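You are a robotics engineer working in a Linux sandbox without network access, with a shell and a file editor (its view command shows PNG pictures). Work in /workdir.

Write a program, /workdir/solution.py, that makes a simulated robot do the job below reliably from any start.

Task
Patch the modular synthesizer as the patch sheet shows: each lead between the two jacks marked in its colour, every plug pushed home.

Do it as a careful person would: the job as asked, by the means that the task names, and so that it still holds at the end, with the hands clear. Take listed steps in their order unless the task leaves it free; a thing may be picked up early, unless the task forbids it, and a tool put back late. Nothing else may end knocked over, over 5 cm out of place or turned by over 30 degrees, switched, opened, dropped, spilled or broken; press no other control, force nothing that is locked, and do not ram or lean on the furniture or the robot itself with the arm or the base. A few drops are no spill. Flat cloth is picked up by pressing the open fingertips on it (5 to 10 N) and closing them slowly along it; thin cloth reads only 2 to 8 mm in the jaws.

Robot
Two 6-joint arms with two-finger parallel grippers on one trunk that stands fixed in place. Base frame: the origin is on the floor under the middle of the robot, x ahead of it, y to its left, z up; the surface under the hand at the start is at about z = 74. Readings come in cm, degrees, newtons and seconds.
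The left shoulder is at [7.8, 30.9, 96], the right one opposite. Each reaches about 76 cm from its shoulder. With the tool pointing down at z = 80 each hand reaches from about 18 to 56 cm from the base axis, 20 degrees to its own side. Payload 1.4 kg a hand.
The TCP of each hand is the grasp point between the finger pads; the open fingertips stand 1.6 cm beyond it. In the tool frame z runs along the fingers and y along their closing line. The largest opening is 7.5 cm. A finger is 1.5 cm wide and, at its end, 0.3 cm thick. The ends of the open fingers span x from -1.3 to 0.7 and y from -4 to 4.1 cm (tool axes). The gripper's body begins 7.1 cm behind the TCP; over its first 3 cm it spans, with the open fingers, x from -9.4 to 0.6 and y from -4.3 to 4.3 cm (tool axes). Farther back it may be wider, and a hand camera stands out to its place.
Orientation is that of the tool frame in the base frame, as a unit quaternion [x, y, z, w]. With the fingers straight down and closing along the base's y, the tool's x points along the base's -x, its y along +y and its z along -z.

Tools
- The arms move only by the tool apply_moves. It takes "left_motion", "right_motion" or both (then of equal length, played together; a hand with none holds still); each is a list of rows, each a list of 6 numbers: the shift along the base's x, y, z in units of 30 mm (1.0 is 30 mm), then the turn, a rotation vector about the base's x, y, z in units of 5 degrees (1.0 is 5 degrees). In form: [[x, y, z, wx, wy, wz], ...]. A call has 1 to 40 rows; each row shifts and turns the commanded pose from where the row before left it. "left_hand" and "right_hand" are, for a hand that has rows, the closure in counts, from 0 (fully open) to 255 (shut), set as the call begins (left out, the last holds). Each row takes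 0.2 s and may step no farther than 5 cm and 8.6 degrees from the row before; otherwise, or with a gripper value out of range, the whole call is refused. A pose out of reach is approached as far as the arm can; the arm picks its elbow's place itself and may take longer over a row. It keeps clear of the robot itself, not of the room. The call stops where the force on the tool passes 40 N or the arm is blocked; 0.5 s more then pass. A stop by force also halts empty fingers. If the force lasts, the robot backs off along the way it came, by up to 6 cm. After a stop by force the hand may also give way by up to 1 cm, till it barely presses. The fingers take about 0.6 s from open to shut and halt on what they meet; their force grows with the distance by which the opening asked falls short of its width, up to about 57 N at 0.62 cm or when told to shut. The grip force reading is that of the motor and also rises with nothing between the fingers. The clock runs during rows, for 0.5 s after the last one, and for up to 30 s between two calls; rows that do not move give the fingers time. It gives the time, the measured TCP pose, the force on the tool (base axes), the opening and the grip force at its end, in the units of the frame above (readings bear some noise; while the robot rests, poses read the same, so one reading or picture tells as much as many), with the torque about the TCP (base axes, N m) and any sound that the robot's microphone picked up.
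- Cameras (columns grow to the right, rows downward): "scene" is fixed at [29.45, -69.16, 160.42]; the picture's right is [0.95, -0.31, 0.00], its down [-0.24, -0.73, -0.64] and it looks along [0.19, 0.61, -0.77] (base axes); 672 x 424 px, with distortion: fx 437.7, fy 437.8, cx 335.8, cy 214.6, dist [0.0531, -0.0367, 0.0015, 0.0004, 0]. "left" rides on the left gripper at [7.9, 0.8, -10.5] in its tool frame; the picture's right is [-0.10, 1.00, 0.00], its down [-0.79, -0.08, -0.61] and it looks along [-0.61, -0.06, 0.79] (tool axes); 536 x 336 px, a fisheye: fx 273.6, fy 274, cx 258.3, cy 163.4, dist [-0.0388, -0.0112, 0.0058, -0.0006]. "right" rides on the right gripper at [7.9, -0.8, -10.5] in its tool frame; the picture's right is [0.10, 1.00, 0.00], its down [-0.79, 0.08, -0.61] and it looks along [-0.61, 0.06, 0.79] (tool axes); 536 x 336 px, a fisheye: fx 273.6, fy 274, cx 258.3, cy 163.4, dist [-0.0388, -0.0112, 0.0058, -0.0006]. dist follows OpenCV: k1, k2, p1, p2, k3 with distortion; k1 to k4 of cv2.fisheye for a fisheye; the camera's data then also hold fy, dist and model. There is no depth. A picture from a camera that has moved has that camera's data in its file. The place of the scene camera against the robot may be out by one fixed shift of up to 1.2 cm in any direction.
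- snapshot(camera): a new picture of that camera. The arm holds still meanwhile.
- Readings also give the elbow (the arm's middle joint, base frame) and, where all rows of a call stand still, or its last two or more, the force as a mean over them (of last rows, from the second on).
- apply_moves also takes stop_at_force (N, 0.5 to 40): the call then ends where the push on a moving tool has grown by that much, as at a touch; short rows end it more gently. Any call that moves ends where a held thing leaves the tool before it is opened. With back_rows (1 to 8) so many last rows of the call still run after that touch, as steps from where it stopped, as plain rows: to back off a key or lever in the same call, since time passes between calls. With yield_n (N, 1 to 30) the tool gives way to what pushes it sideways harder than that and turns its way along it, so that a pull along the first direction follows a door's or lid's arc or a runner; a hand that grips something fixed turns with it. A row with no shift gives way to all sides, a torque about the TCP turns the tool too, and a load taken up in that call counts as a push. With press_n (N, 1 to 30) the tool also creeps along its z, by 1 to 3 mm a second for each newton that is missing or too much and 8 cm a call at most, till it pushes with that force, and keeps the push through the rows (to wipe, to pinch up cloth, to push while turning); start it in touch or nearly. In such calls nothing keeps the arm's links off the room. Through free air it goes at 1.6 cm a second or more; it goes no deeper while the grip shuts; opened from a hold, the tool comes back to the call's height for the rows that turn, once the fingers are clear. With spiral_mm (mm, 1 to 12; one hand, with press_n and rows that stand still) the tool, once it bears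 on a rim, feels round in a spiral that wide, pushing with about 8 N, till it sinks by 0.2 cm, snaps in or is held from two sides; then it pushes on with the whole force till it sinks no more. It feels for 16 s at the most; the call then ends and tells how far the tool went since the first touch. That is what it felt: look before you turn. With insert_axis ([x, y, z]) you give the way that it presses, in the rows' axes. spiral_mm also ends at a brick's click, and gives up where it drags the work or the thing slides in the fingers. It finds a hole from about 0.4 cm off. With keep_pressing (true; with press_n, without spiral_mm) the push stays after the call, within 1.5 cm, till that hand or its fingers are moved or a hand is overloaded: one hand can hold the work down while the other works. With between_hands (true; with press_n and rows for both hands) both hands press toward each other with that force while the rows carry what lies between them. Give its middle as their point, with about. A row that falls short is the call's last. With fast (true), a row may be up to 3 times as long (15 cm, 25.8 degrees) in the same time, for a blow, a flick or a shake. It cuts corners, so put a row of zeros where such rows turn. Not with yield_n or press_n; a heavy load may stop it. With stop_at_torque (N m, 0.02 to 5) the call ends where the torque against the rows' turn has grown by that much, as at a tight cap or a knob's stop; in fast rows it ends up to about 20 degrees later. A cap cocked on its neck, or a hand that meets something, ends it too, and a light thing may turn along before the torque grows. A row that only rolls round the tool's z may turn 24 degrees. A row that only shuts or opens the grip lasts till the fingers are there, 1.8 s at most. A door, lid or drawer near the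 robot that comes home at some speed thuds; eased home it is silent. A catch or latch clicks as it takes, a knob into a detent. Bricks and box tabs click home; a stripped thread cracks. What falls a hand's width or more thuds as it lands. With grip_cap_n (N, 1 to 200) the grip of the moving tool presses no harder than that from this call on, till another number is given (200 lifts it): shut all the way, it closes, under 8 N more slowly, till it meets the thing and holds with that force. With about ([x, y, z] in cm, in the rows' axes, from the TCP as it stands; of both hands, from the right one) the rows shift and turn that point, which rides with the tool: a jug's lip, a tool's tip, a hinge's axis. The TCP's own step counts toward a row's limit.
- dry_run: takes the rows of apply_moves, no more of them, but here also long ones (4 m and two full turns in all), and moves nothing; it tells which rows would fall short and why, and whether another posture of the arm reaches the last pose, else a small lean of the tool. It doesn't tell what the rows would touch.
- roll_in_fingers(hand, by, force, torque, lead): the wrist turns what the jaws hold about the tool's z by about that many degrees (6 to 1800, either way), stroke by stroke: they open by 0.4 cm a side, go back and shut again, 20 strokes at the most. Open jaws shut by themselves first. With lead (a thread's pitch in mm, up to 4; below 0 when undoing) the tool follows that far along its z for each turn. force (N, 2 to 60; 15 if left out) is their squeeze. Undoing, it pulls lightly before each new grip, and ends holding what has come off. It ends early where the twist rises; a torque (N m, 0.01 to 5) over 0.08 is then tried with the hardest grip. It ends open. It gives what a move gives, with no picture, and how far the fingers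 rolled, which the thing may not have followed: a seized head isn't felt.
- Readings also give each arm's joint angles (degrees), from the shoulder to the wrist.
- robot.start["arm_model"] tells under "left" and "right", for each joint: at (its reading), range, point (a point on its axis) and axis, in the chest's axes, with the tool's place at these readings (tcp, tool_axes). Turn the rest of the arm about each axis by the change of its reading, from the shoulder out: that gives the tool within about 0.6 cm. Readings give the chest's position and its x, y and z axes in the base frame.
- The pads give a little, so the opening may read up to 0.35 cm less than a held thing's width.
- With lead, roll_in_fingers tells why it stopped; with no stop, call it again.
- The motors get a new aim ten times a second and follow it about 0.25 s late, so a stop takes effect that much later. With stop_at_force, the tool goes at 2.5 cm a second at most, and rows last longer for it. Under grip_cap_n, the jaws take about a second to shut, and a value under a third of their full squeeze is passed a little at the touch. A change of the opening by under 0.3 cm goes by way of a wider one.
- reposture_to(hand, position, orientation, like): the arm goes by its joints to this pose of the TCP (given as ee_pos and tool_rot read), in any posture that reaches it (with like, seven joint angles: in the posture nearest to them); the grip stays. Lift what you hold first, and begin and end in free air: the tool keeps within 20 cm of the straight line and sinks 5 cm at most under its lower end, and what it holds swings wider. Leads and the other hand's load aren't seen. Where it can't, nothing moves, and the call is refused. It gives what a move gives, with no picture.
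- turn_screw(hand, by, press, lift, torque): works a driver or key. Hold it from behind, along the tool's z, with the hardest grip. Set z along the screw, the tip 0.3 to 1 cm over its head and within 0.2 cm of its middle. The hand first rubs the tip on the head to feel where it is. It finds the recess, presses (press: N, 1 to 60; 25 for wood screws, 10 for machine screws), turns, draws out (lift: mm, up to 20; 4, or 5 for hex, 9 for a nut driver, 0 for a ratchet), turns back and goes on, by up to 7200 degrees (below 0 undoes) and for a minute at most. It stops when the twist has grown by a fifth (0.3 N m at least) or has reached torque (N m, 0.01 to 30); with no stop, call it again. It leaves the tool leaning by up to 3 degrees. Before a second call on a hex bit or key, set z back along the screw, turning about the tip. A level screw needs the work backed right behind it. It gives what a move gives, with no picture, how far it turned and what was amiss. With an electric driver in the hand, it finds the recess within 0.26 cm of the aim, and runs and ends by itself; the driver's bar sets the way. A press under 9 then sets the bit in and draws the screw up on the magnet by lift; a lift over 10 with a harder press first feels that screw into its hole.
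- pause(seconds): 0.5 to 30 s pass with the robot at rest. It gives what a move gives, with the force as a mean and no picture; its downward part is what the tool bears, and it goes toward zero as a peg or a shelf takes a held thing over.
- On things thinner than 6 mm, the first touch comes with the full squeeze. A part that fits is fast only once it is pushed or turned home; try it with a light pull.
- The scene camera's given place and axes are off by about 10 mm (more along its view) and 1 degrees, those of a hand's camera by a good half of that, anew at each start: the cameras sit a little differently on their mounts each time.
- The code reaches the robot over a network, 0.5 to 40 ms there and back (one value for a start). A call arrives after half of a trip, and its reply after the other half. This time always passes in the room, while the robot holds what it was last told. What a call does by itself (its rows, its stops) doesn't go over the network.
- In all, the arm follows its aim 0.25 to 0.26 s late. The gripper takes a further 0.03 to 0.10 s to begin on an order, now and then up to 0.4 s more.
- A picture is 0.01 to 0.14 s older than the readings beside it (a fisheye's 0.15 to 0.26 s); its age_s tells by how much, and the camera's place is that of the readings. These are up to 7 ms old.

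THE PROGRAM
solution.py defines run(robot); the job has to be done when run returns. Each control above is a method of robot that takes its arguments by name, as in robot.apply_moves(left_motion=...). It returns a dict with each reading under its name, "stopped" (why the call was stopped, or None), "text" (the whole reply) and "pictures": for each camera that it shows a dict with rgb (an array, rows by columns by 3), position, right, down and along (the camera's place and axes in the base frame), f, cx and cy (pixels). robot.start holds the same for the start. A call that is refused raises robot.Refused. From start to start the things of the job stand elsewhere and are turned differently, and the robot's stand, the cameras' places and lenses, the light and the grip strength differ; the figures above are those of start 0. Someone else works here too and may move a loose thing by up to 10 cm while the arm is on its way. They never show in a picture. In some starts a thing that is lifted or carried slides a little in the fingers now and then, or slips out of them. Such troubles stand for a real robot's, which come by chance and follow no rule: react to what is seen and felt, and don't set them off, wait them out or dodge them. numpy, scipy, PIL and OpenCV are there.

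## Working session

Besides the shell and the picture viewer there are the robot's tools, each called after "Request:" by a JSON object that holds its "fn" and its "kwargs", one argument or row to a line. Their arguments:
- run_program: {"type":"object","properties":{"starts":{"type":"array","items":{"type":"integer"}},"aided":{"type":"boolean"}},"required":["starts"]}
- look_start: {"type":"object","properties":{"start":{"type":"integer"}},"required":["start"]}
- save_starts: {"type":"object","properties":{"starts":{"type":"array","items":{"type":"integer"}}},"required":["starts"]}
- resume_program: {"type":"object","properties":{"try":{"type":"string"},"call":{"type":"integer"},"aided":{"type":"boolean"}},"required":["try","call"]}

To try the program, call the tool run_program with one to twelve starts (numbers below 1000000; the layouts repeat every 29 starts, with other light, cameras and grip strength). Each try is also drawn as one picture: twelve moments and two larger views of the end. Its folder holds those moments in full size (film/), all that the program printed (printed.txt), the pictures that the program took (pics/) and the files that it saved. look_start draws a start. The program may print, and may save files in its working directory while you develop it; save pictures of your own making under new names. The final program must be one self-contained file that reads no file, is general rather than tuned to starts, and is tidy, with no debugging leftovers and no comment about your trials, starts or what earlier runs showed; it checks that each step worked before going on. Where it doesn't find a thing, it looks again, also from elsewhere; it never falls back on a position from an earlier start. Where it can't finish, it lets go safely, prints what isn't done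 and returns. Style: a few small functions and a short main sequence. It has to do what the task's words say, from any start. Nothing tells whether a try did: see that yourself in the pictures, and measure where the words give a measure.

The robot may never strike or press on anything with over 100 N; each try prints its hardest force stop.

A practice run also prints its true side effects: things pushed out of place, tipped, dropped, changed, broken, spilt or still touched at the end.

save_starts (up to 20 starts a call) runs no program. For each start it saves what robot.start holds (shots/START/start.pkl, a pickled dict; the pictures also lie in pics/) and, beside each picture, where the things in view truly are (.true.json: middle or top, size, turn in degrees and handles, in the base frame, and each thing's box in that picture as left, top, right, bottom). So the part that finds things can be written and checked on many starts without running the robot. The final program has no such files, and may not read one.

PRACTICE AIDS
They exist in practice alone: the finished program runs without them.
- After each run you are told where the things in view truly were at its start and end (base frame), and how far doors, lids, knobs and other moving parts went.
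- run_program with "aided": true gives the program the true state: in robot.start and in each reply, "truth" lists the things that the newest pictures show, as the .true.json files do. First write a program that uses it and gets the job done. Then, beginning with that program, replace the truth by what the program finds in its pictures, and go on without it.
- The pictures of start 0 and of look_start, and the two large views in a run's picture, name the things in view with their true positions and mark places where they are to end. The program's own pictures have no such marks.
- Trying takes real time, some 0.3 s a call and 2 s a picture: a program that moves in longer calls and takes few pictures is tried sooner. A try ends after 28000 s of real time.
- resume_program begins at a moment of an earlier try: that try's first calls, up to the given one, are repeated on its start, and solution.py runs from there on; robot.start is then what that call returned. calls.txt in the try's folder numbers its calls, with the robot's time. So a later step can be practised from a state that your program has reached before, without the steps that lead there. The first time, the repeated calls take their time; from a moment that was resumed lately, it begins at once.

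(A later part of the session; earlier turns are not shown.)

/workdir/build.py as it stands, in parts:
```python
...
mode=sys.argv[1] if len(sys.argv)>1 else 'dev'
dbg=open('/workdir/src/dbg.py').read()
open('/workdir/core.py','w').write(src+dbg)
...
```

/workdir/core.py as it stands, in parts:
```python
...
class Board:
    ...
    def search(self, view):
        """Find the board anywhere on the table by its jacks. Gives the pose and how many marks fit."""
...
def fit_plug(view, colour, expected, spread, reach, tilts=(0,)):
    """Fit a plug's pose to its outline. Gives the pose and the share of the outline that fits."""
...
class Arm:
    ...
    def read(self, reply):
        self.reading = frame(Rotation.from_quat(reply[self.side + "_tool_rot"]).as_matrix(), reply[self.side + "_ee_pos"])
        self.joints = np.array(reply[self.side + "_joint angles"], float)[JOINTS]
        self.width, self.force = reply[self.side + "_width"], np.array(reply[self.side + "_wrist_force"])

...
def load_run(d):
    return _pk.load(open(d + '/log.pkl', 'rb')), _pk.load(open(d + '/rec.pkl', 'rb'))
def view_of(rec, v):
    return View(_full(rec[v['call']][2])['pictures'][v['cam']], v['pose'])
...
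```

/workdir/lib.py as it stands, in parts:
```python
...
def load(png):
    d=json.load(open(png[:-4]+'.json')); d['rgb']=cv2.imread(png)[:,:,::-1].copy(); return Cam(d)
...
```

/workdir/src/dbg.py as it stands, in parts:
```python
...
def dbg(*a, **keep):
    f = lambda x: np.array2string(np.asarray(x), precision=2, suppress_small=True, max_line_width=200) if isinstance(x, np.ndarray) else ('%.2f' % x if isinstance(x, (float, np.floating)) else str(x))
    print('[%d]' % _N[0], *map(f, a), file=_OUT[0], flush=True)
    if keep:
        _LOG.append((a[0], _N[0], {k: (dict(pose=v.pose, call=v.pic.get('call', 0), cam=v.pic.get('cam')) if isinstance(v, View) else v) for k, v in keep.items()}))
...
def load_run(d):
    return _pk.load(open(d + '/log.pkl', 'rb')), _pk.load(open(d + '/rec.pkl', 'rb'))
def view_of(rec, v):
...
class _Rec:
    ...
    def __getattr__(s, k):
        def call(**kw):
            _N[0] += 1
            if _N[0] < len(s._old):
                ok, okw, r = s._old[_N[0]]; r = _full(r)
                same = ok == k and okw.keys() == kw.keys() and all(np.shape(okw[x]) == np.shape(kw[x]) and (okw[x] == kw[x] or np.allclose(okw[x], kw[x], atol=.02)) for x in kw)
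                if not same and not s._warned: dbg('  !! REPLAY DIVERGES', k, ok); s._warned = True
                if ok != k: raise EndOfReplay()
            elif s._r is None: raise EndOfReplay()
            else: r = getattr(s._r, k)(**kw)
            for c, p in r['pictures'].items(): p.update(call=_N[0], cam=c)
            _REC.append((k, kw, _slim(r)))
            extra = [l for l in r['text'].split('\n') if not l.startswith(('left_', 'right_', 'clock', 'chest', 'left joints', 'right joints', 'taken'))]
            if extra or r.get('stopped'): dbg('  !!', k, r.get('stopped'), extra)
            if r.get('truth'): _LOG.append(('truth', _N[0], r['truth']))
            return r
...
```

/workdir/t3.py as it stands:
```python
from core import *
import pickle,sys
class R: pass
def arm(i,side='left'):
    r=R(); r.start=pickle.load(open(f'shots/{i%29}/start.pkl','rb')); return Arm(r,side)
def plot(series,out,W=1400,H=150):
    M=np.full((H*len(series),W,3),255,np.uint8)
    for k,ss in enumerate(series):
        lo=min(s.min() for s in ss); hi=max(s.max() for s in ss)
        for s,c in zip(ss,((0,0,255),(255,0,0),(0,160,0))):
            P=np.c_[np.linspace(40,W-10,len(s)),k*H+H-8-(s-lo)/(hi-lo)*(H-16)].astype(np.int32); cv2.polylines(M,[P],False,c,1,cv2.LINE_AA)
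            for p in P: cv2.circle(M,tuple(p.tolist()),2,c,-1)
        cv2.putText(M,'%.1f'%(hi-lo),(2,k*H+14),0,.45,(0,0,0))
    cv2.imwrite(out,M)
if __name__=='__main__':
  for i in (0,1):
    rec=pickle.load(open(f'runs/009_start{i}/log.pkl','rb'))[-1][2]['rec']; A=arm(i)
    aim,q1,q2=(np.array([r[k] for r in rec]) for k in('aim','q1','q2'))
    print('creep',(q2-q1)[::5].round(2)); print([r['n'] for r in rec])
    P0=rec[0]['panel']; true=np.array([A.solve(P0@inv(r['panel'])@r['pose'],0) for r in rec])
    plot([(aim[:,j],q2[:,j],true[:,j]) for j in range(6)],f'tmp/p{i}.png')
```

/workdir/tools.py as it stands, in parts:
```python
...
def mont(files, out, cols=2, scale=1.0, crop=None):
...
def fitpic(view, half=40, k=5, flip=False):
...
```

View /workdir/runs/016_start0/film.png

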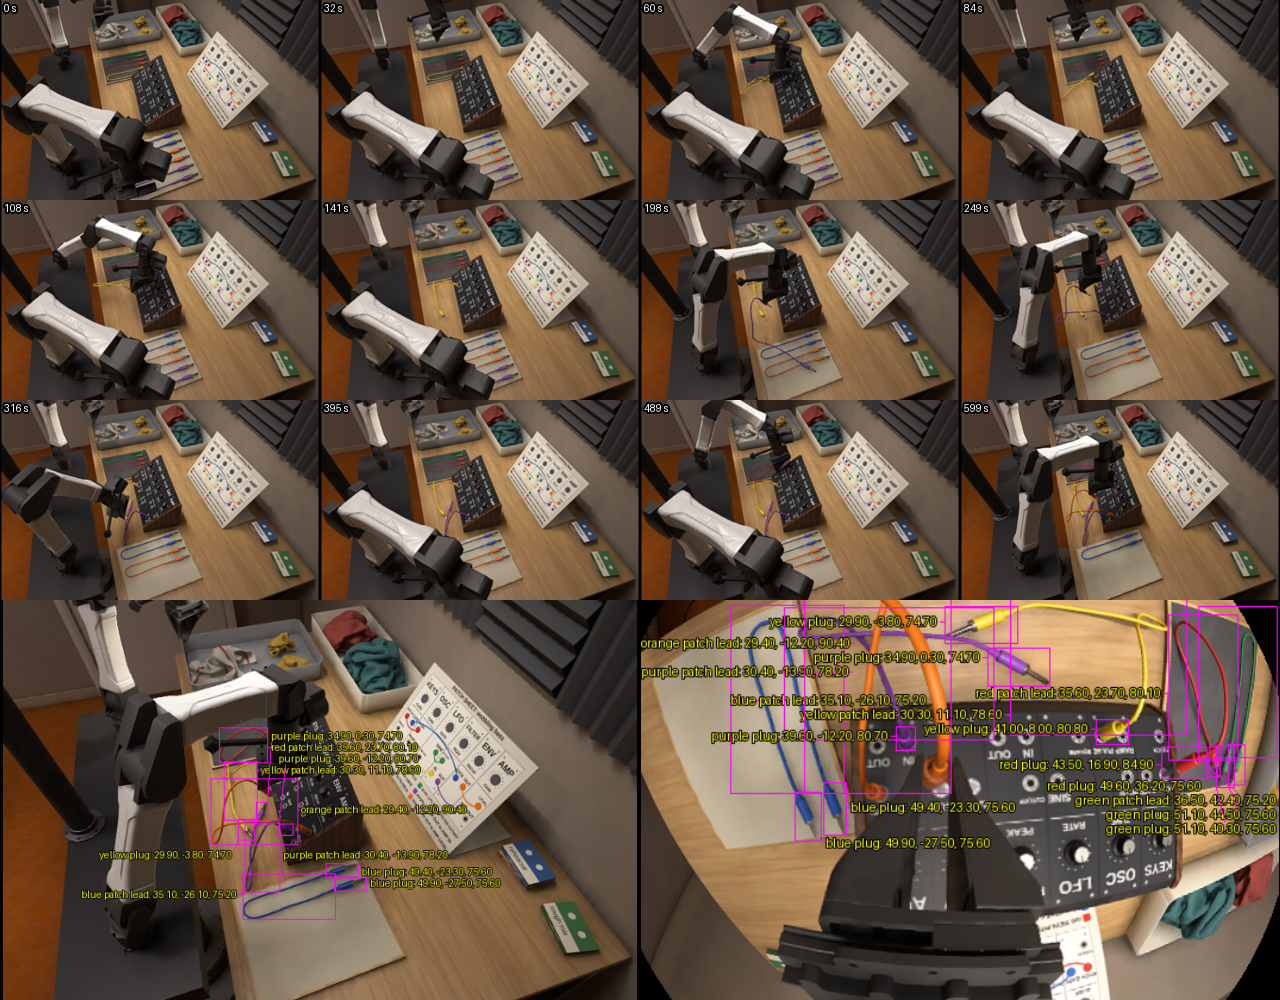

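```bash
cd /workdir; python3 - <<'EOF'
p='src/dbg.py'; s=open(p).read()
s=s.replace("'right joints', 'taken'))","'right joints', 'taken', 'stops so far'))")
open(p,'w').write(s)
EOF
cat > show.py <<'EOF'
"""show.py dir from to [colour] [exclude regex]"""
import pickle,sys,re
d=sys.argv[1]; a,b=int(sys.argv[2]),int(sys.argv[3]); name=sys.argv[4] if len(sys.argv)>4 else None; ex=sys.argv[5] if len(sys.argv)>5 else 'XXX'
T={}
try:
    for l in pickle.load(open(d+'/log.pkl','rb')):
        if l[0]=='truth' and name: T[l[1]]=[(*t['centre'],round(t['yaw']+90),t['tilt']) for t in l[2] if t['name']==name+' plug']
except Exception as e: print(e)
last=None
for line in open(d+'/dbg.txt'):
    n=int(line[1:line.index(']')]) if line[0]=='[' else -1
    if not a<=n<=b or "None ['stops so far" in line: continue
    if ' dq ' in line: line=line[:line.index(' dq ')]+line[line.index(' F '):]
    if not re.search(ex,line): print(re.sub(r'\s+',' ',line.rstrip()).replace('[ ','[')[:200])
    if n in T and T[n]!=last: print('    TRUE',T[n]); last=T[n]
EOF
cat >> tools.py <<'EOF'
def shots(d, calls, out='tmp/m.png', cols=3, scale=1.0, crop=None, rec=None):
    """montage of the snapshots of a run by call number (a range takes all snapshots in it)"""
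    import pickle
    rec=rec or pickle.load(open(d+'/rec.pkl','rb')); ims=[]
    for n in calls:
        if rec[n][0]!='snapshot': continue
        im=cv2.imdecode(list(rec[n][2]['pictures'].values())[0]['rgb'],1)[:,:,::-1].copy()
        if crop: im=im[crop[1]:crop[3],crop[0]:crop[2]].copy()
        im=cv2.resize(im,None,fx=scale,fy=scale,interpolation=cv2.INTER_CUBIC if scale>1 else cv2.INTER_AREA)
        cv2.putText(im,str(n),(3,14),0,0.5,(255,255,0),1); ims.append(im)
    mont(ims,out,cols)
EOF
python3 show.py runs/016_start0 15 77 yellow 'marks|error|spot'; python3 -c "
from tools import *
shots('runs/016_start0',[17,19,21,26,32,36,39,49,51,55,60,66,68,69,70,71,72,73,77],cols=4,scale=.75)"
```

```text
    TRUE [(51.1, 27.7, 75.6, 0, 90), (51.1, 23.5, 75.6, 0, 90)]
[15] lookout yellow left 2
[15] plan [(20, 'left', np.int64(2), -10, 0), (90, 'left', np.int64(4), -10, -10)]
[16] move left 9 [42.11 25.25 84.73] err [-0.34 0.15 -0.71] [0.03 1.1 0.22] F [0.6 0.9 2.9] w 3.19
[17] plug 0.98 [48.96 23.22 75.19] [-0. 1.95 0.12]
[18] move left 5 [46.57 24.16 80.1 ] err [-0.57 -0.01 -0.57] [0.12 1.12 0.13] F [-1.6 1.3 3.4] w 3.19
[19] plug 1.00 [48.25 23.35 75.67] [-0. 2.36 0.13]
[20] move left 4 [47.63 23.85 77.8 ] err [-0.63 0.03 -0.53] [0.03 1.04 0.18] F [1.4 1.5 4. ] w 3.19
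[21] plug 0.83 [48.06 23.35 75.81] [0.01 1.6 0.09]
[22] move left 2 [47.93 23.53 76.84] err [-0.05 0.01 0.14] [0.08 -0.69 0.07] F [0. 2. 5.4] w 3.19
[24] move left 4 [48.21 23.48 82.04] err [0.34 -0. 0.27] [-0.2 -0.24 0.18] F [-0.2 1. -4. ] w 1.26
    TRUE [(51.3, 29.3, 75.6, 1, 90), (51.3, 23.4, 80.7, 0, 90)]
[25] move left 20 [32.85 7.91 94.1 ] err [-0.02 -0.22 -0.1 ] [-0.06 0.25 -0.02] F [-7.7 5.9 -3.6] w 1.26
    TRUE [(50.8, 29.4, 75.6, 32, 89), (34.4, 8.1, 91.2, -11, 36)]
    TRUE [(50.5, 29.3, 75.6, 31, 89), (34.4, 8.1, 91.2, -11, 36)]
[26] held 0.75 True 1.26 [-0.19 0. 1.19] [46.91 0.44]
[26] tip -10 [-9.24 -0.39 0.7 ] (0, 0)
[27] move left 7 [36.81 7.86 89.14] err [0.15 -0.1 -0.13] [-0.26 -0.68 -0.38] F [-8.8 3.9 -1.6] w 1.26
    TRUE [(41.8, 24.3, 75.6, 25, 90), (37.1, 8.1, 86.2, -12, 36)]
[28] held 0.75 True 1.26 [-0.21 0.01 1.2 ] [46.84 0.29]
[28] tip -3.70 [-3.67 -0.18 -0.05] (0, 0)
[29] move left 4 [38.15 7.76 87.33] err [0.23 -0.14 -0.14] [-0.26 -0.62 -0.23] F [-9. 4.2 -0.9] w 1.26
    TRUE [(41.8, 24.4, 75.6, 25, 90), (38.7, 8.0, 84.3, -12, 36)]
[30] held 0.75 True 1.26 [-0.24 0.01 1.2 ] [46.93 -0.03]
[30] tip -1.47 [-1.19 -0.25 0.16] (0, 0)
[31] move left 2 [38.25 7.82 86.77] err [-0.15 -0.06 -0.01] [0.11 0.14 0.02] F [-9.1 4. -1.3] w 1.26
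    TRUE [(41.8, 24.3, 75.6, 25, 90), (38.8, 8.1, 83.7, -11, 36)]
[32] held 0.78 True 1.26 [-0.22 0.01 1.19] [46.94 -0.1 ]
[32] tip -0.60 [-0.65 -0.06 -0.11] (0, 0)
[33] move left 4 [39.43 7.7 85.34] err [-0.13 -0.13 0.21] [-0.18 0. -0.4 ] F [-10.2 5.4 -0.4] w 1.26
    TRUE [(41.8, 24.4, 75.6, 21, 90), (39.9, 8.1, 82.3, -12, 35)]
[34] held 0.75 True 1.26 [-0.24 0.01 1.19] [47.04 -0.23]
[34] tip 1.40 [1.1 -0.08 -0.05] (0, 0)
[37] move left 9 [38.8 7.94 84.35] err [-0.26 0.14 -0.4 ] [0.23 0.59 0.06] F [7.5 -4.2 -0.8] w 2.39
    TRUE [(41.9, 24.2, 75.6, 21, 90), (39.8, 8.1, 82.3, -10, 37)]
[40] push 18 False [2.52 0.39 -0.7 ] [0.45 0.61 0.6 ] [-10.6 3.2 7.4] [-1.12 2.02 0.25 -6.25 3.48 -0.14]
    TRUE [(41.9, 24.2, 75.6, 22, 90), (40.2, 8.1, 81.7, -7, 37)]
[41] push 26 False [2.66 0.45 -0.68] [0.41 0.5 0.75] [-13.1 1. 11.9] [-1.7 3.25 0.4 -9.53 5.28 -0.2 ]
    TRUE [(41.9, 24.2, 75.6, 22, 90), (40.3, 8.1, 81.6, -7, 37)]
[42] push 32 False [2.85 0.48 -0.67] [0.31 0.38 0.81] [-14.4 1.9 16.3] [-2.11 4.12 0.52 -11.75 6.71 -0.14]
    TRUE [(41.9, 24.2, 75.6, 22, 90), (40.3, 8.1, 81.5, -7, 37)]
[43] push 38 False [3.49 0.52 -0.64] [0. 0.15 0.98] [-15.2 1.7 17.4] [-2.41 4.29 0.84 -13.46 8.04 -0.29]
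    TRUE [(41.9, 24.2, 75.6, 22, 90), (40.7, 8.1, 81.0, -7, 37)]
[44] !! apply_moves None ['heard: snap']
    TRUE [(41.9, 24.2, 75.6, 22, 90), (40.9, 8.0, 80.8, -7, 38)]
[44] push 44 True [3.83 0.54 -0.64] [-0.04 -0.09 0.88] [-14.5 -1. 21.5] [-2.72 4.96 0.95 -15.48 9.37 -0.23]
[47] move left 7 [35.91 8.05 95.66] err [0.08 -0.1 0.32] [-0.25 -0.46 0.08] F [0.1 1.2 -2.3] w 2.38
    TRUE [(41.9, 24.2, 75.6, 22, 90), (40.9, 8.0, 80.8, -7, 36)]
[47] HOME yellow 2
[48] move left 9 [36.23 31.85 98.86] err [-0.34 0.12 -0.14] [-0.05 0.63 0.2 ] F [5.8 -0.4 2.1] w 7.44
[49] lookout yellow left 1
[49] plan [(10, 'left', np.int64(4), 0, -10), (19, 'right', np.int64(4), 5, 5)]
[50] move left 10 [32.78 22.55 84.85] err [-0.53 0.11 -0.75] [0.29 1.25 0.04] F [0.2 2.2 3.4] w 3.17
[51] plug 0.96 [40.06 23.07 75.1 ] [-0.22 1.24 23.11]
[52] move left 5 [37.74 22.38 80.02] err [-0.6 0.04 -0.63] [0.43 1.24 -0.5 ] F [-2. -0.7 4.3] w 3.17
[53] plug 1.00 [39.19 22.87 75.71] [-0.46 2.3 23.5 ]
[54] move left 4 [38.5 23.15 77.73] err [-0.68 0.28 -0.52] [0.43 1.23 -0.2 ] F [0.2 0.3 4.5] w 3.17
    TRUE [(41.9, 24.3, 75.6, 26, 90), (40.9, 8.0, 80.8, -7, 36)]
[55] plug 0.93 [38.9 22.75 75.75] [-0.33 1.73 26.23]
[56] move left 3 [39.06 22.48 76.54] err [0.23 -0.24 0.05] [-0.26 -0.25 -0.28] F [-2.8 1.7 4.2] w 3.17
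[58] move left 4 [39.44 22.34 81.84] err [0.34 -0.11 0.27] [-0.24 -0.53 -0.05] F [1.3 1. -5.4] w 1.28
    TRUE [(42.4, 24.0, 80.8, 25, 90), (40.9, 8.0, 80.8, -7, 36)]
[59] move left 21 [32.32 -0.31 93.97] err [0.01 0.12 -0.13] [0.76 -0.01 -0.08] F [-7.3 7.9 -4.5] w 1.29
    TRUE [(34.3, 0.1, 91.2, 41, 37), (40.9, 8.0, 80.8, -7, 36)]
[60] held 0.65 True 1.29 [-1.58 0.06 1.42] [43.76 -3.76]
[60] tip -10 [-7.66 -0.24 1.25] (0, 0)
[61] move left 6 [36.12 -0.32 89.94] err [0.12 0.1 -0.08] [0.23 0.05 -0.11] F [-9.6 7.7 -2.5] w 1.29
    TRUE [(36.3, -0.2, 87.0, 42, 32), (40.9, 8.0, 80.8, -7, 36)]
[62] held 0.61 True 1.29 [-1.66 0.04 1.5 ] [42.87 -4. ]
[62] tip -3.06 [-2.99 -0.09 0.06] (0, 0)
[63] move left 3 [37.27 -0.43 88.47] err [0.18 0.04 -0.12] [0.29 -0.09 -0.27] F [-10.3 7.5 -1.9] w 1.29
    TRUE [(37.5, -0.1, 85.5, 42, 31), (40.9, 8.0, 80.8, -7, 36)]
[64] held 0.62 True 1.29 [-1.7 0.05 1.57] [41.71 -3.92]
[64] tip -1.19 [-0.98 0.02 0.2 ] (0, 0)
[65] move left 2 [37.54 -0.43 88.21] err [0.08 0.05 0.04] [0.33 -0.19 -0.21] F [-10.5 7.3 -1.4] w 1.29
    TRUE [(37.8, -0.1, 85.2, 42, 30), (40.9, 8.0, 80.8, -7, 36)]
[66] held 0.61 True 1.29 [-1.76 0.05 1.62] [41.28 -3.84]
[66] tip -0.60 [-0.49 0.11 0.13] (0, 0)
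[67] move left 3 [38.66 -0.56 86.62] err [0.05 -0.04 0.01] [0.23 -0.19 -0.35] F [-3.4 1.4 0.7] w 1.29
    TRUE [(38.8, -0.3, 83.6, 42, 30), (40.9, 8.0, 80.8, -7, 36)]
[68] held 0.61 True 1.29 [-1.74 0.05 1.58] [41.85 -3.94]
[68] tip 1.40 [1.36 0.03 -0.02] (0, 0)
[71] move left 11 [38.64 -0.58 84. ] err [-0.21 0.15 -0.56] [0.51 0.73 0.25] F [7.2 -6. -0.9] w 2.49
    TRUE [(29.7, -3.9, 74.7, -72, 90), (40.9, 8.0, 80.8, -7, 36)]
[73] TROUBLE the yellow plug did not stay in its jack
[75] move left 6 [34.63 -0.33 98.34] err [0.09 -0.12 0.34] [-0.35 -0.23 0.2 ] F [-1.1 0.5 -3.1] w 2.39
[76] move left 12 [36.3 31.72 98.91] err [-0.28 -0.01 -0.09] [0.14 0.12 -0.12] F [6.6 -1.4 4.5] w 7.48
[77] lookout yellow left 1
[77] plan [(9, 'right', np.int64(4), 0, 5)]
```

View /workdir/tmp/m.png

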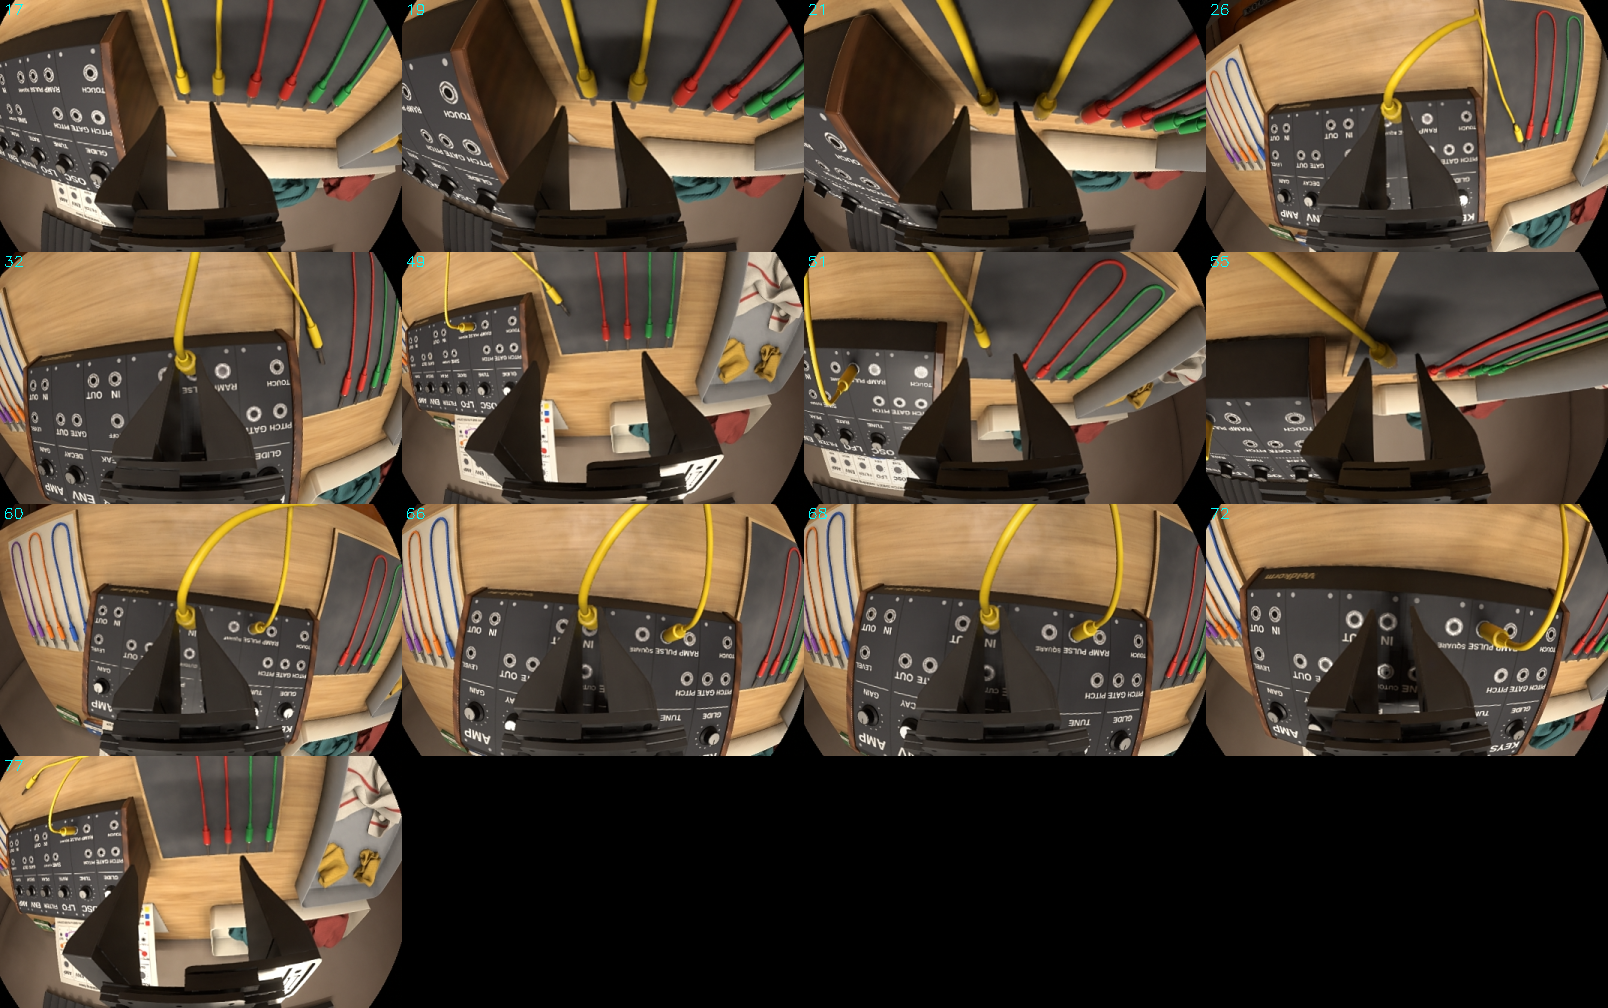

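```bash
cd /workdir; grep -E "\] held " runs/016_start0/dbg.txt | cut -c1-90 | awk '{printf "%s | ", $0; if (NR%3==0) print ""}' | sed 's/True//g; s/held//g; s/  */ /g' | sed -n 4,40p; cat > t12.py <<'EOF'
from t3 import *
from tools import *
import core
core.dbg=lambda *a,**k:None
def helds(d):
    log,rec=load_run(d); out=[]; col=None
    names={int(l[1:l.index(']')]):l.split()[2] for l in open(d+'/dbg.txt') if ' lookout ' in l}
    for name,n,k in log:
        if name in('held','plug'): out.append((name,n,names[max(m for m in names if m<=n)],k))
    return rec,out
if __name__=='__main__':
    d=sys.argv[1]; want=list(map(int,sys.argv[2:])); rec,H=helds(d); ims=[]
    for name,n,col,k in H:
        if n in want and name=='held':
            v=view_of(rec,k['v']); p,sh=fit_plug(v,col,k['tool']@k['held'],np.array([0.3, 0.05, 0.3, 1, 8, 1]), 0.5, range(-12, 13, 4))
            im=fitpic(v,32,6); cv2.putText(im,str(n),(3,14),0,0.5,(255,255,0),1); ims.append(im)
    mont(ims,'tmp/m.png',4)
EOF
```

```text
[68] 0.61 1.29 [-1.74 0.05 1.58] [41.85 -3.94] | [111] 0.78 1.27 [ 0.38 -0.01 1.08] [49.61 0.31] | [113] 0.89 1.30 [ 0.48 -0.01 1.07] [49.35 0.18] | 
[115] 0.80 1.30 [ 0.46 -0.02 1.06] [50.2 0.44] | [117] 0.78 1.30 [ 0.48 -0.01 1.06] [50.46 0.34] | [119] 0.82 1.30 [ 0.45 -0.02 1.06] [49.6 -0.01] | 
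[121] 0.89 1.30 [ 0.44 -0.02 1.07] [48.92 0.17] | [123] 0.89 1.30 [ 0.43 -0.02 1.06] [49.72 -0.03] | [148] 0.82 1.29 [-1.09 -0.03 0.94] [47.74 -0.45] | 
[150] 0.83 1.29 [-1.15 -0.04 1. ] [46.39 -0.43] | [152] 0.75 1.29 [-1.13 -0.03 0.97] [47.17 -0.32] | [154] 0.93 1.29 [-1.01 -0.04 0.94] [47.34 -0.54] | 
[156] 0.91 1.29 [-1.08 -0.04 0.94] [47.38 -0.62] | [158] 0.92 1.29 [-1.13 -0.04 0.98] [47.07 -0.79] | [160] 0.90 1.29 [-1.17 -0.04 0.98] [46.93 -0.62] | 
[162] 0.91 1.29 [-1.2 -0.04 1. ] [46.88 -0.75] | [164] 0.81 1.28 [-1.2 -0.03 1.02] [46.41 -0.29] | [166] 0.89 1.28 [-1.11 -0.03 0.95] [47.48 -0.44] | 
[258] 0.70 1.27 [-0.19 -0.02 0.92] [49.05 -0.33] | [260] 0.73 1.27 [-0.48 0. 0.99] [49.92 -4.2 ] | [262] 0.66 1.27 [-0.54 0. 0.99] [50.13 -4.32] | 
[264] 0.65 1.27 [-0.64 0. 1. ] [50.16 -4.39] | [266] 0.69 1.27 [-0.72 0.01 1.03] [49.62 -4.39] | [268] 0.69 1.27 [-0.71 0.01 1.03] [49.59 -4.3 ] | 
[270] 0.69 1.27 [-0.86 0.02 1.08] [48.46 -4.26] | [272] 0.69 1.27 [-0.85 0.02 1.06] [49.19 -4.3 ] | [274] 0.66 1.27 [-0.9 0.03 1.08] [48.98 -4.27] | 
[276] 0.71 1.27 [-0.93 0.03 1.11] [48.05 -4.26] | [278] 0.68 1.27 [-1.01 0.04 1.11] [48.47 -4.07] | [280] 0.73 1.27 [-1.1 0.05 1.14] [48.39 -3.95] | 
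[282] 0.69 1.27 [-1.13 0.06 1.23] [45.76 -3.8 ] | [284] 0.67 1.27 [-1.15 0.06 1.2 ] [46.53 -3.85] | [286] 0.68 1.27 [-1.08 0.06 1.26] [44.23 -4.01] | 
[288] 0.68 1.27 [-1.07 0.06 1.25] [44.21 -4.12] | [290] 0.74 1.27 [-1.15 0.07 1.16] [48.16 -3.63] | [292] 0.51 1.27 [-1.14 0.06 1.23] [45.71 -3.94] | 
[294] 0.74 1.27 [-1.19 0.06 1.17] [47.89 -3.75] | [296] 0.63 1.27 [-1.17 0.07 1.28] [44.44 -3.75] | [298] 0.62 1.27 [-1.11 0.06 1.21] [46.22 -4.08] | 
[300] 0.68 1.27 [-1.14 0.07 1.15] [48.26 -3.8 ] | [302] 0.69 1.27 [-1.11 0.07 1.17] [47.16 -3.78] | [304] 0.65 1.27 [-1.07 0.07 1.22] [45.21 -3.99] | 
[306] 0.71 1.27 [-1.08 0.07 1.24] [44.47 -4.11] | [308] 0.74 1.27 [-1.12 0.07 1.15] [48.05 -3.72] | [310] 0.68 1.27 [-1.11 0.08 1.18] [47.23 -3.74] | 
[312] 0.72 1.27 [-1.09 0.07 1.22] [45.31 -4. ] | [314] 0.69 1.27 [-1.13 0.07 1.16] [47.9 -3.87] | [316] 0.66 1.27 [-1.08 0.07 1.15] [47.72 -3.94] | 
[318] 0.71 1.27 [-1.01 0.07 1.15] [46.84 -4.15] | [320] 0.67 1.27 [-1.04 0.07 1.2 ] [45.67 -4.1 ] | [365] 0.98 1.31 [ 0.46 -0.02 1.08] [41.31 0.07] | 
[367] 0.91 1.31 [ 0.6 -0.01 1.05] [41.24 -0.03] | [369] 0.84 1.31 [ 0.58 -0.01 1.05] [41.44 0.1 ] | [371] 0.83 1.31 [ 0.63 -0.01 1.03] [41.61 -0.06] | 
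[373] 0.86 1.31 [ 0.59 -0.01 1.04] [41.48 -0.04] | [375] 0.81 1.31 [ 0.61 -0.01 1.04] [41.6 0.03] | [377] 0.88 1.31 [ 0.63 -0.01 1.03] [41.57 -0.04] | 
[379] 0.89 1.31 [ 0.57 -0.01 1.05] [41.41 -0.07] | [381] 0.90 1.31 [ 0.57 -0.01 1.05] [41.36 -0.05] | [383] 0.86 1.31 [ 0.61 -0.01 1.05] [41.3 -0.12] | 
[385] 0.83 1.31 [ 0.59 -0.01 1.06] [41.09 0.01] | 
```

```bash
cd /workdir; python3 t12.py runs/016_start0 26 32 60 68 111 123 148 166 258 260 365 385
```

```text
(no output)
```

View /workdir/tmp/m.png

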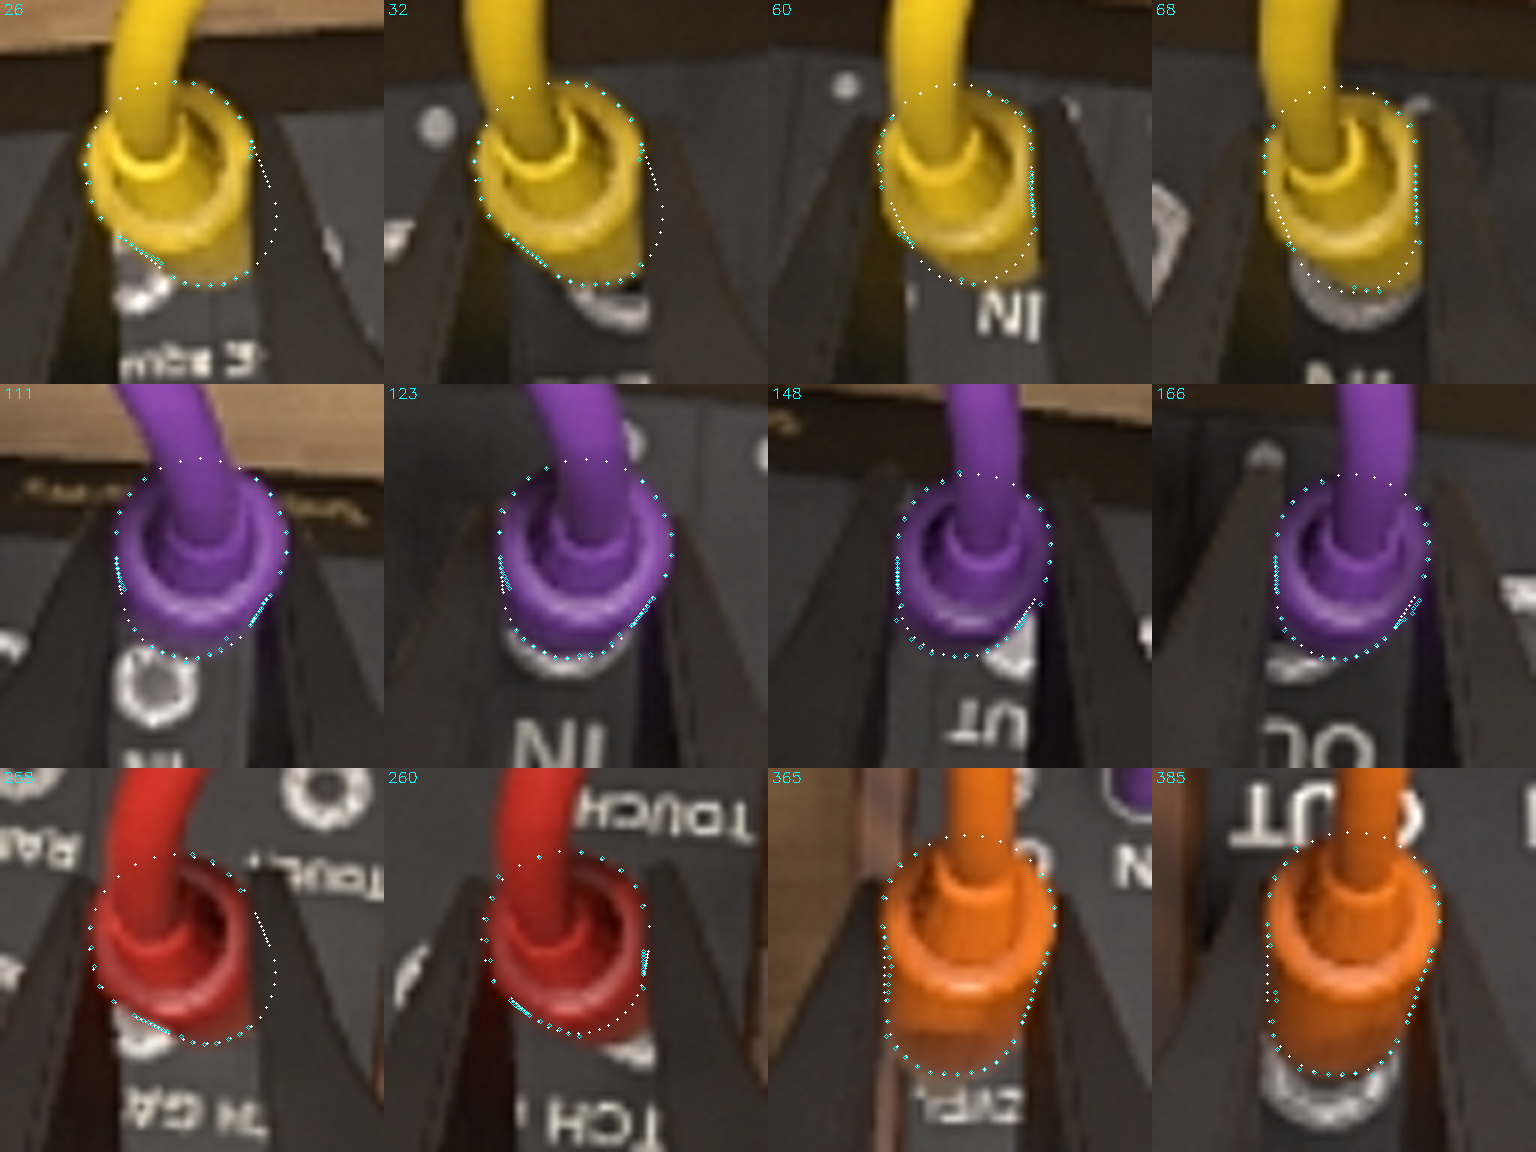

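```bash
cd /workdir; python3 show.py runs/016_start0 101 186 purple 'marks|error|spot|move|held' | awk '/TRUE/{t=$0;next}{if(t)print t; t=""; print}' | cut -c1-150 | awk 'NR<14 || NR>26'; python3 show.py runs/016_start0 196 202 blue 'marks|spot|move'; python3 show.py runs/016_start0 316 330 red 'marks|error|spot|move|held'; python3 show.py runs/016_start0 356 400 orange 'marks|error|spot|move|held' | grep -v TRUE | cut -c1-150
```

```text
    TRUE [(50.0, -40.0, 75.6, 2, 90), (50.1, -44.2, 75.6, 2, 90)]
[102] plug 0.93 [48.85 -43.19 76.15] [0.02 -0.7 2.67]
[104] plug 0.85 [48.35 -43.01 76.46] [0.08 -2.15 2.61]
[106] plug 1.00 [48.13 -42.79 76.65] [0.12 -3.5 1.78]
    TRUE [(32.2, -11.5, 92.1, -8, 33), (42.8, -37.8, 75.7, -69, 81)]
[111] tip -10 [-10.42 0.27 0.24] (0, 0)
    TRUE [(35.1, -12.0, 86.1, -7, 34), (42.8, -37.8, 75.7, 269, 82)]
[113] tip -4.17 [-4.08 -0.04 -0.67] (0, 0)
    TRUE [(37.3, -11.8, 84.3, -7, 35), (42.8, -37.8, 75.7, 269, 82)]
[115] tip -1.63 [-1.23 0.33 0.09] (0, 0)
    TRUE [(37.4, -12.2, 83.3, -7, 35), (42.8, -37.8, 75.7, 269, 82)]
[117] tip -0.60 [-0.39 -0.08 -0.44] (0, 0)
    TRUE [(37.9, -12.0, 83.8, -7, 36), (42.8, -37.9, 75.7, 269, 82)]
    TRUE [(39.6, -12.2, 80.7, -9, 36), (42.8, -37.9, 75.7, 269, 82)]
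[135] HOME purple 6
[137] lookout purple right 1
[137] plan [(0, 'right', np.int64(5), 0, 0)]
[139] plug 0.90 [41.86 -36.71 76.08] [3.3 7.06 -46.15]
[141] plug 0.92 [41.49 -37.18 76.53] [4.11 8.93 -46.37]
    TRUE [(39.6, -12.2, 80.7, -9, 36), (42.7, -37.9, 75.7, 190, 83)]
[143] plug 0.91 [41.27 -37.4 76.77] [2.77 5.85 -46.4 ]
    TRUE [(39.6, -12.2, 80.7, -9, 36), (33.1, -4.1, 91.4, -80, 37)]
[148] tip -10 [-9.05 -1.1 0.48] (0, 0)
    TRUE [(39.6, -12.2, 80.7, -9, 36), (36.1, -3.0, 86.8, -83, 34)]
[150] tip -3.62 [-3.59 0.26 0.09] (0, 0)
    TRUE [(39.6, -12.2, 80.7, -9, 36), (37.5, -3.4, 85.0, -83, 33)]
[152] tip -1.44 [-1.34 0.06 0. ] (0, 0)
    TRUE [(39.6, -12.2, 80.7, -9, 36), (37.6, -3.7, 84.0, -83, 33)]
[154] tip -0.60 [-0.61 -0.29 -0.4 ] (0, 0)
    TRUE [(39.6, -12.2, 80.7, -9, 36), (38.3, -3.3, 84.2, -83, 34)]
[156] tip -0.60 [-0.31 0.2 0.35] (0, 0)
    TRUE [(39.6, -12.2, 80.7, -9, 36), (37.6, -3.8, 83.8, -83, 33)]
[158] tip -0.60 [-0.24 -0.42 -0.46] (0, 0)
    TRUE [(39.6, -12.2, 80.7, -9, 36), (38.2, -3.3, 84.6, -83, 34)]
[160] tip -0.60 [-0.56 0.19 0.5 ] (0, 0)
    TRUE [(39.6, -12.2, 80.7, -9, 36), (37.6, -3.7, 84.3, -83, 33)]
[162] tip -0.60 [-0.58 -0.34 -0.28] (0, 0)
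    TRUE [(39.6, -12.2, 80.7, -9, 36), (37.9, -3.3, 84.2, -83, 33)]
[164] tip -0.60 [-0.41 0.15 0.01] (0, 0)
    TRUE [(39.6, -12.2, 80.7, -9, 36), (38.7, -3.0, 83.2, -83, 33)]
[166] tip 1.40 [0.75 0.48 -0.02] (0, 0)
    TRUE [(39.6, -12.2, 80.7, -9, 36), (32.9, -1.5, 74.8, 70, 85)]
[171] TROUBLE the purple plug did not stay in its jack
[175] lookout purple right 1
[175] plan [(0, 'right', np.int64(5), 0, 0)]
[177] plug 0.64 [33.59 -3.26 75.23] [4.73 -8.2 63.22]
    TRUE [(39.6, -12.2, 80.7, -9, 35), (33.3, 0.3, 74.7, 68, 90)]
[179] plug 0.74 [33.58 -2.07 75.24] [7.99 -14.18 67.41]
    TRUE [(39.6, -12.2, 80.7, -9, 35), (35.1, 0.4, 74.7, 62, 90)]
[184] lookout purple right 1
[184] plan [(10, 'right', np.int64(5), -5, 0)]
[186] plug 0.52 [36.11 -0.46 74.99] [0.07 -0.12 62.95]
[186] TROUBLE the purple plug is not where it was
    TRUE [(49.3, -23.3, 75.6, 2, 90), (49.5, -27.5, 75.6, 2, 90)]
[196] lookout blue right 2
[196] plan [(10, 'right', np.int64(13), 0, 10), (95, 'right', np.int64(9), 0, 35)]
[198] error right [-0.27 -0.74 0.66] [0.42 3.26 -1.79]
[198] plug 1.00 [48.15 -23.47 75.13] [-0.01 0.66 3.47]
[200] error right [-0.07 -0.66 0.89] [-0.03 3.17 -1.61]
[200] plug 0.95 [47.79 -23.5 75.49] [0.02 0.49 3.15]
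[202] plug 0.33 [44.64 -23.77 75.78] [0.06 -0.65 3. ]
[202] TROUBLE the blue plug is not where it was
    TRUE [(49.8, 36.3, 75.6, 34, 90), (42.7, 17.0, 86.5, 15, 34)]
[316] tip -0.60 [-0.26 0.29 -0.55] (0, 0)
    TRUE [(49.8, 36.3, 75.6, 34, 90), (43.1, 16.9, 86.9, 15, 34)]
[318] tip -0.60 [-0.35 0.09 0.13] (0, 0)
    TRUE [(49.9, 36.2, 75.6, 41, 90), (43.8, 16.7, 85.9, 14, 33)]
[320] tip 1.40 [0.92 -0.03 0.13] (0, 0)
    TRUE [(49.4, 36.6, 75.6, 216, 90), (43.1, 16.6, 84.6, 8, 55)]
[326] push 18 False [1.77 0.89 -0.64] [0.88 -0.82 2.03] [-8.1 0.6 10.1] [-0.48 2.89 0.27 -7.51 3.03 0.26]
    TRUE [(49.3, 36.7, 75.6, 216, 90), (43.2, 16.9, 84.4, 5, 56)]
[327] push 26 False [2.06 0.89 -0.95] [0.88 -0.24 2.07] [-11.2 0.5 14.6] [-0.97 3.75 0.33 -11.05 4.51 0.27]
    TRUE [(49.3, 36.8, 75.6, 216, 90), (43.1, 16.8, 84.1, 3, 61)]
[328] push 32 False [2.17 0.94 -1.1 ] [0.98 -0.14 2.28] [-13.7 -0.4 18.1] [-1.26 4.54 0.45 -13.69 5.62 0.36]
    TRUE [(49.3, 36.8, 75.6, 217, 90), (43.0, 16.8, 84.0, 2, 63)]
[329] push 38 False [2.41 0.96 -1.31] [1.03 0.31 2.42] [-15.8 -1.1 22.1] [-1.66 5.14 0.57 -16.32 6.83 0.45]
    TRUE [(49.2, 36.9, 75.6, 218, 90), (42.9, 16.8, 83.8, 1, 68)]
[330] push 44 False [2.53 0.96 -1.42] [0.97 0.43 2.33] [-17.1 -1.8 26.1] [-1.85 6.04 0.59 -18.96 7.94 0.53]
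    TRUE [(49.3, 36.9, 75.6, 220, 90), (42.8, 16.7, 83.7, 1, 70)]
[356] plug 1.00 [48.47 -31.95 75.33] [-0.01 1.64 2.81]
[358] plug 0.93 [48.22 -32.14 75.74] [0.01 0.85 3.31]
[360] plug 0.69 [48.06 -32.19 76.09] [-0.19 8.06 0.82]
[365] tip -10 [-10.61 -0.58 1.66] (0, 0)
[367] tip -4.25 [-4.56 0.44 -0.3 ] (0, 0)
[369] tip -1.82 [-1.58 0.41 -0.08] (0, 0)
[371] tip -0.60 [-0.44 0.31 0.04] (0, 0)
[373] tip -0.60 [-0.44 -0.18 -1. ] (0, 0)
[375] tip -0.60 [-0.45 0.2 -0.08] (0, 0)
[377] tip -0.60 [-0.52 0.23 0.07] (0, 0)
[379] tip -0.60 [-0.67 -0.25 -0.98] (0, 0)
[381] tip -0.60 [-0.61 0.22 0.15] (0, 0)
[383] tip -0.60 [-0.53 0.18 0.05] (0, 0)
[385] tip 1.40 [1.17 0.04 -0.06] (0, 0)
[391] push 18 False [2.64 -0.56 -0.94] [-0.53 -0.23 0.76] [-5.9 -0.2 8.9] [-0.79 2.41 0.16 -5.62 3.4 -0.16]
[392] push 26 False [2.9 -0.59 -0.94] [-0.47 -0.48 0.61] [-9.5 -0.6 14.8] [-1.22 3.54 0.27 -8.42 4.94 -0.32]
[393] push 32 False [2.98 -0.66 -0.95] [-0.53 -0.48 0.51] [-14. 0.1 18.8] [-1.62 4.51 0.42 -10.63 6.24 -0.45]
[394] push 38 False [3.22 -0.68 -0.93] [-0.43 -0.48 0.46] [-16.3 -0.3 20.8] [-1.92 5.18 0.68 -12.73 7.34 -0.47]
[395] push 44 True [4.32 -0.64 -0.79] [-0.2 -1.52 0.39] [-9.3 3. 21.7] [-2.02 4.85 0.83 -12.94 8.44 -0.59]
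[398] HOME orange 15
[400] lookout orange right 1
[400] plan [(64, 'left', np.int64(14), -15, -30), (10, 'right', np.int64(14), 0, 10)]
```

```bash
cd /workdir; python3 - <<'EOF'
import re
last=None
for l in open('runs/016_start0/dbg.txt'):
    if ' marks ' in l: m=l.split()[-1]
    if '  move ' in l: pos=re.search(r'move \w+ \d+ (\[.*?\])',l).group(1)
    if ' error right' in l:
        n=int(l[1:l.index(']')])
        if n<115 or 135<n<152 or 172<n<203 or 350<n<368: print(n,locals().get('m'),pos,l.split('right')[1].strip())
EOF
python3 -c "
from tools import *
shots('runs/016_start0',[8,11,100,102,104,106,139,143,177,179,198,202],cols=4,scale=.75)"
```

```text
8 None [27.76  0.23 98.72] [-0.63 -1.65  0.27] [ 2.94  0.73 -2.9 ]
111 25 [ 31.98 -12.34  93.98] [-1.06 -1.17 -0.27] [ 2.5   1.24 -1.8 ]
113 27 [ 35.55 -12.54  88.52] [-0.79 -0.96 -0.33] [ 2.55  1.71 -1.95]
137 33 [ 33.49 -30.24  98.75] [-0.93 -0.54  0.29] [ 0.55  2.77 -1.63]
148 20 [32.29 -3.42 94.02] [-1.04 -1.38 -0.04] [ 3.1   0.44 -1.93]
150 19 [35.73 -3.57 89.69] [-0.69 -1.23 -0.14] [ 3.26  1.05 -1.76]
198 27 [ 40.92 -25.46  84.67] [-0.27 -0.74  0.66] [ 0.42  3.26 -1.79]
200 11 [ 45.47 -23.53  79.68] [-0.07 -0.66  0.89] [-0.03  3.17 -1.61]
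354 34 [ 33.16 -30.01  98.99] [-0.87 -0.59  0.37] [ 0.07  2.91 -2.03]
356 26 [ 41.47 -31.86  84.81] [-0.33 -0.16  0.78] [-0.32  3.45 -1.54]
365 30 [ 35.38 -14.94  96.5 ] [-1.13 -0.92 -0.24] [ 2.29  1.39 -1.99]
367 28 [ 39.14 -15.35  91.49] [-0.9  -0.58 -0.43] [ 2.61  1.7  -1.61]
```

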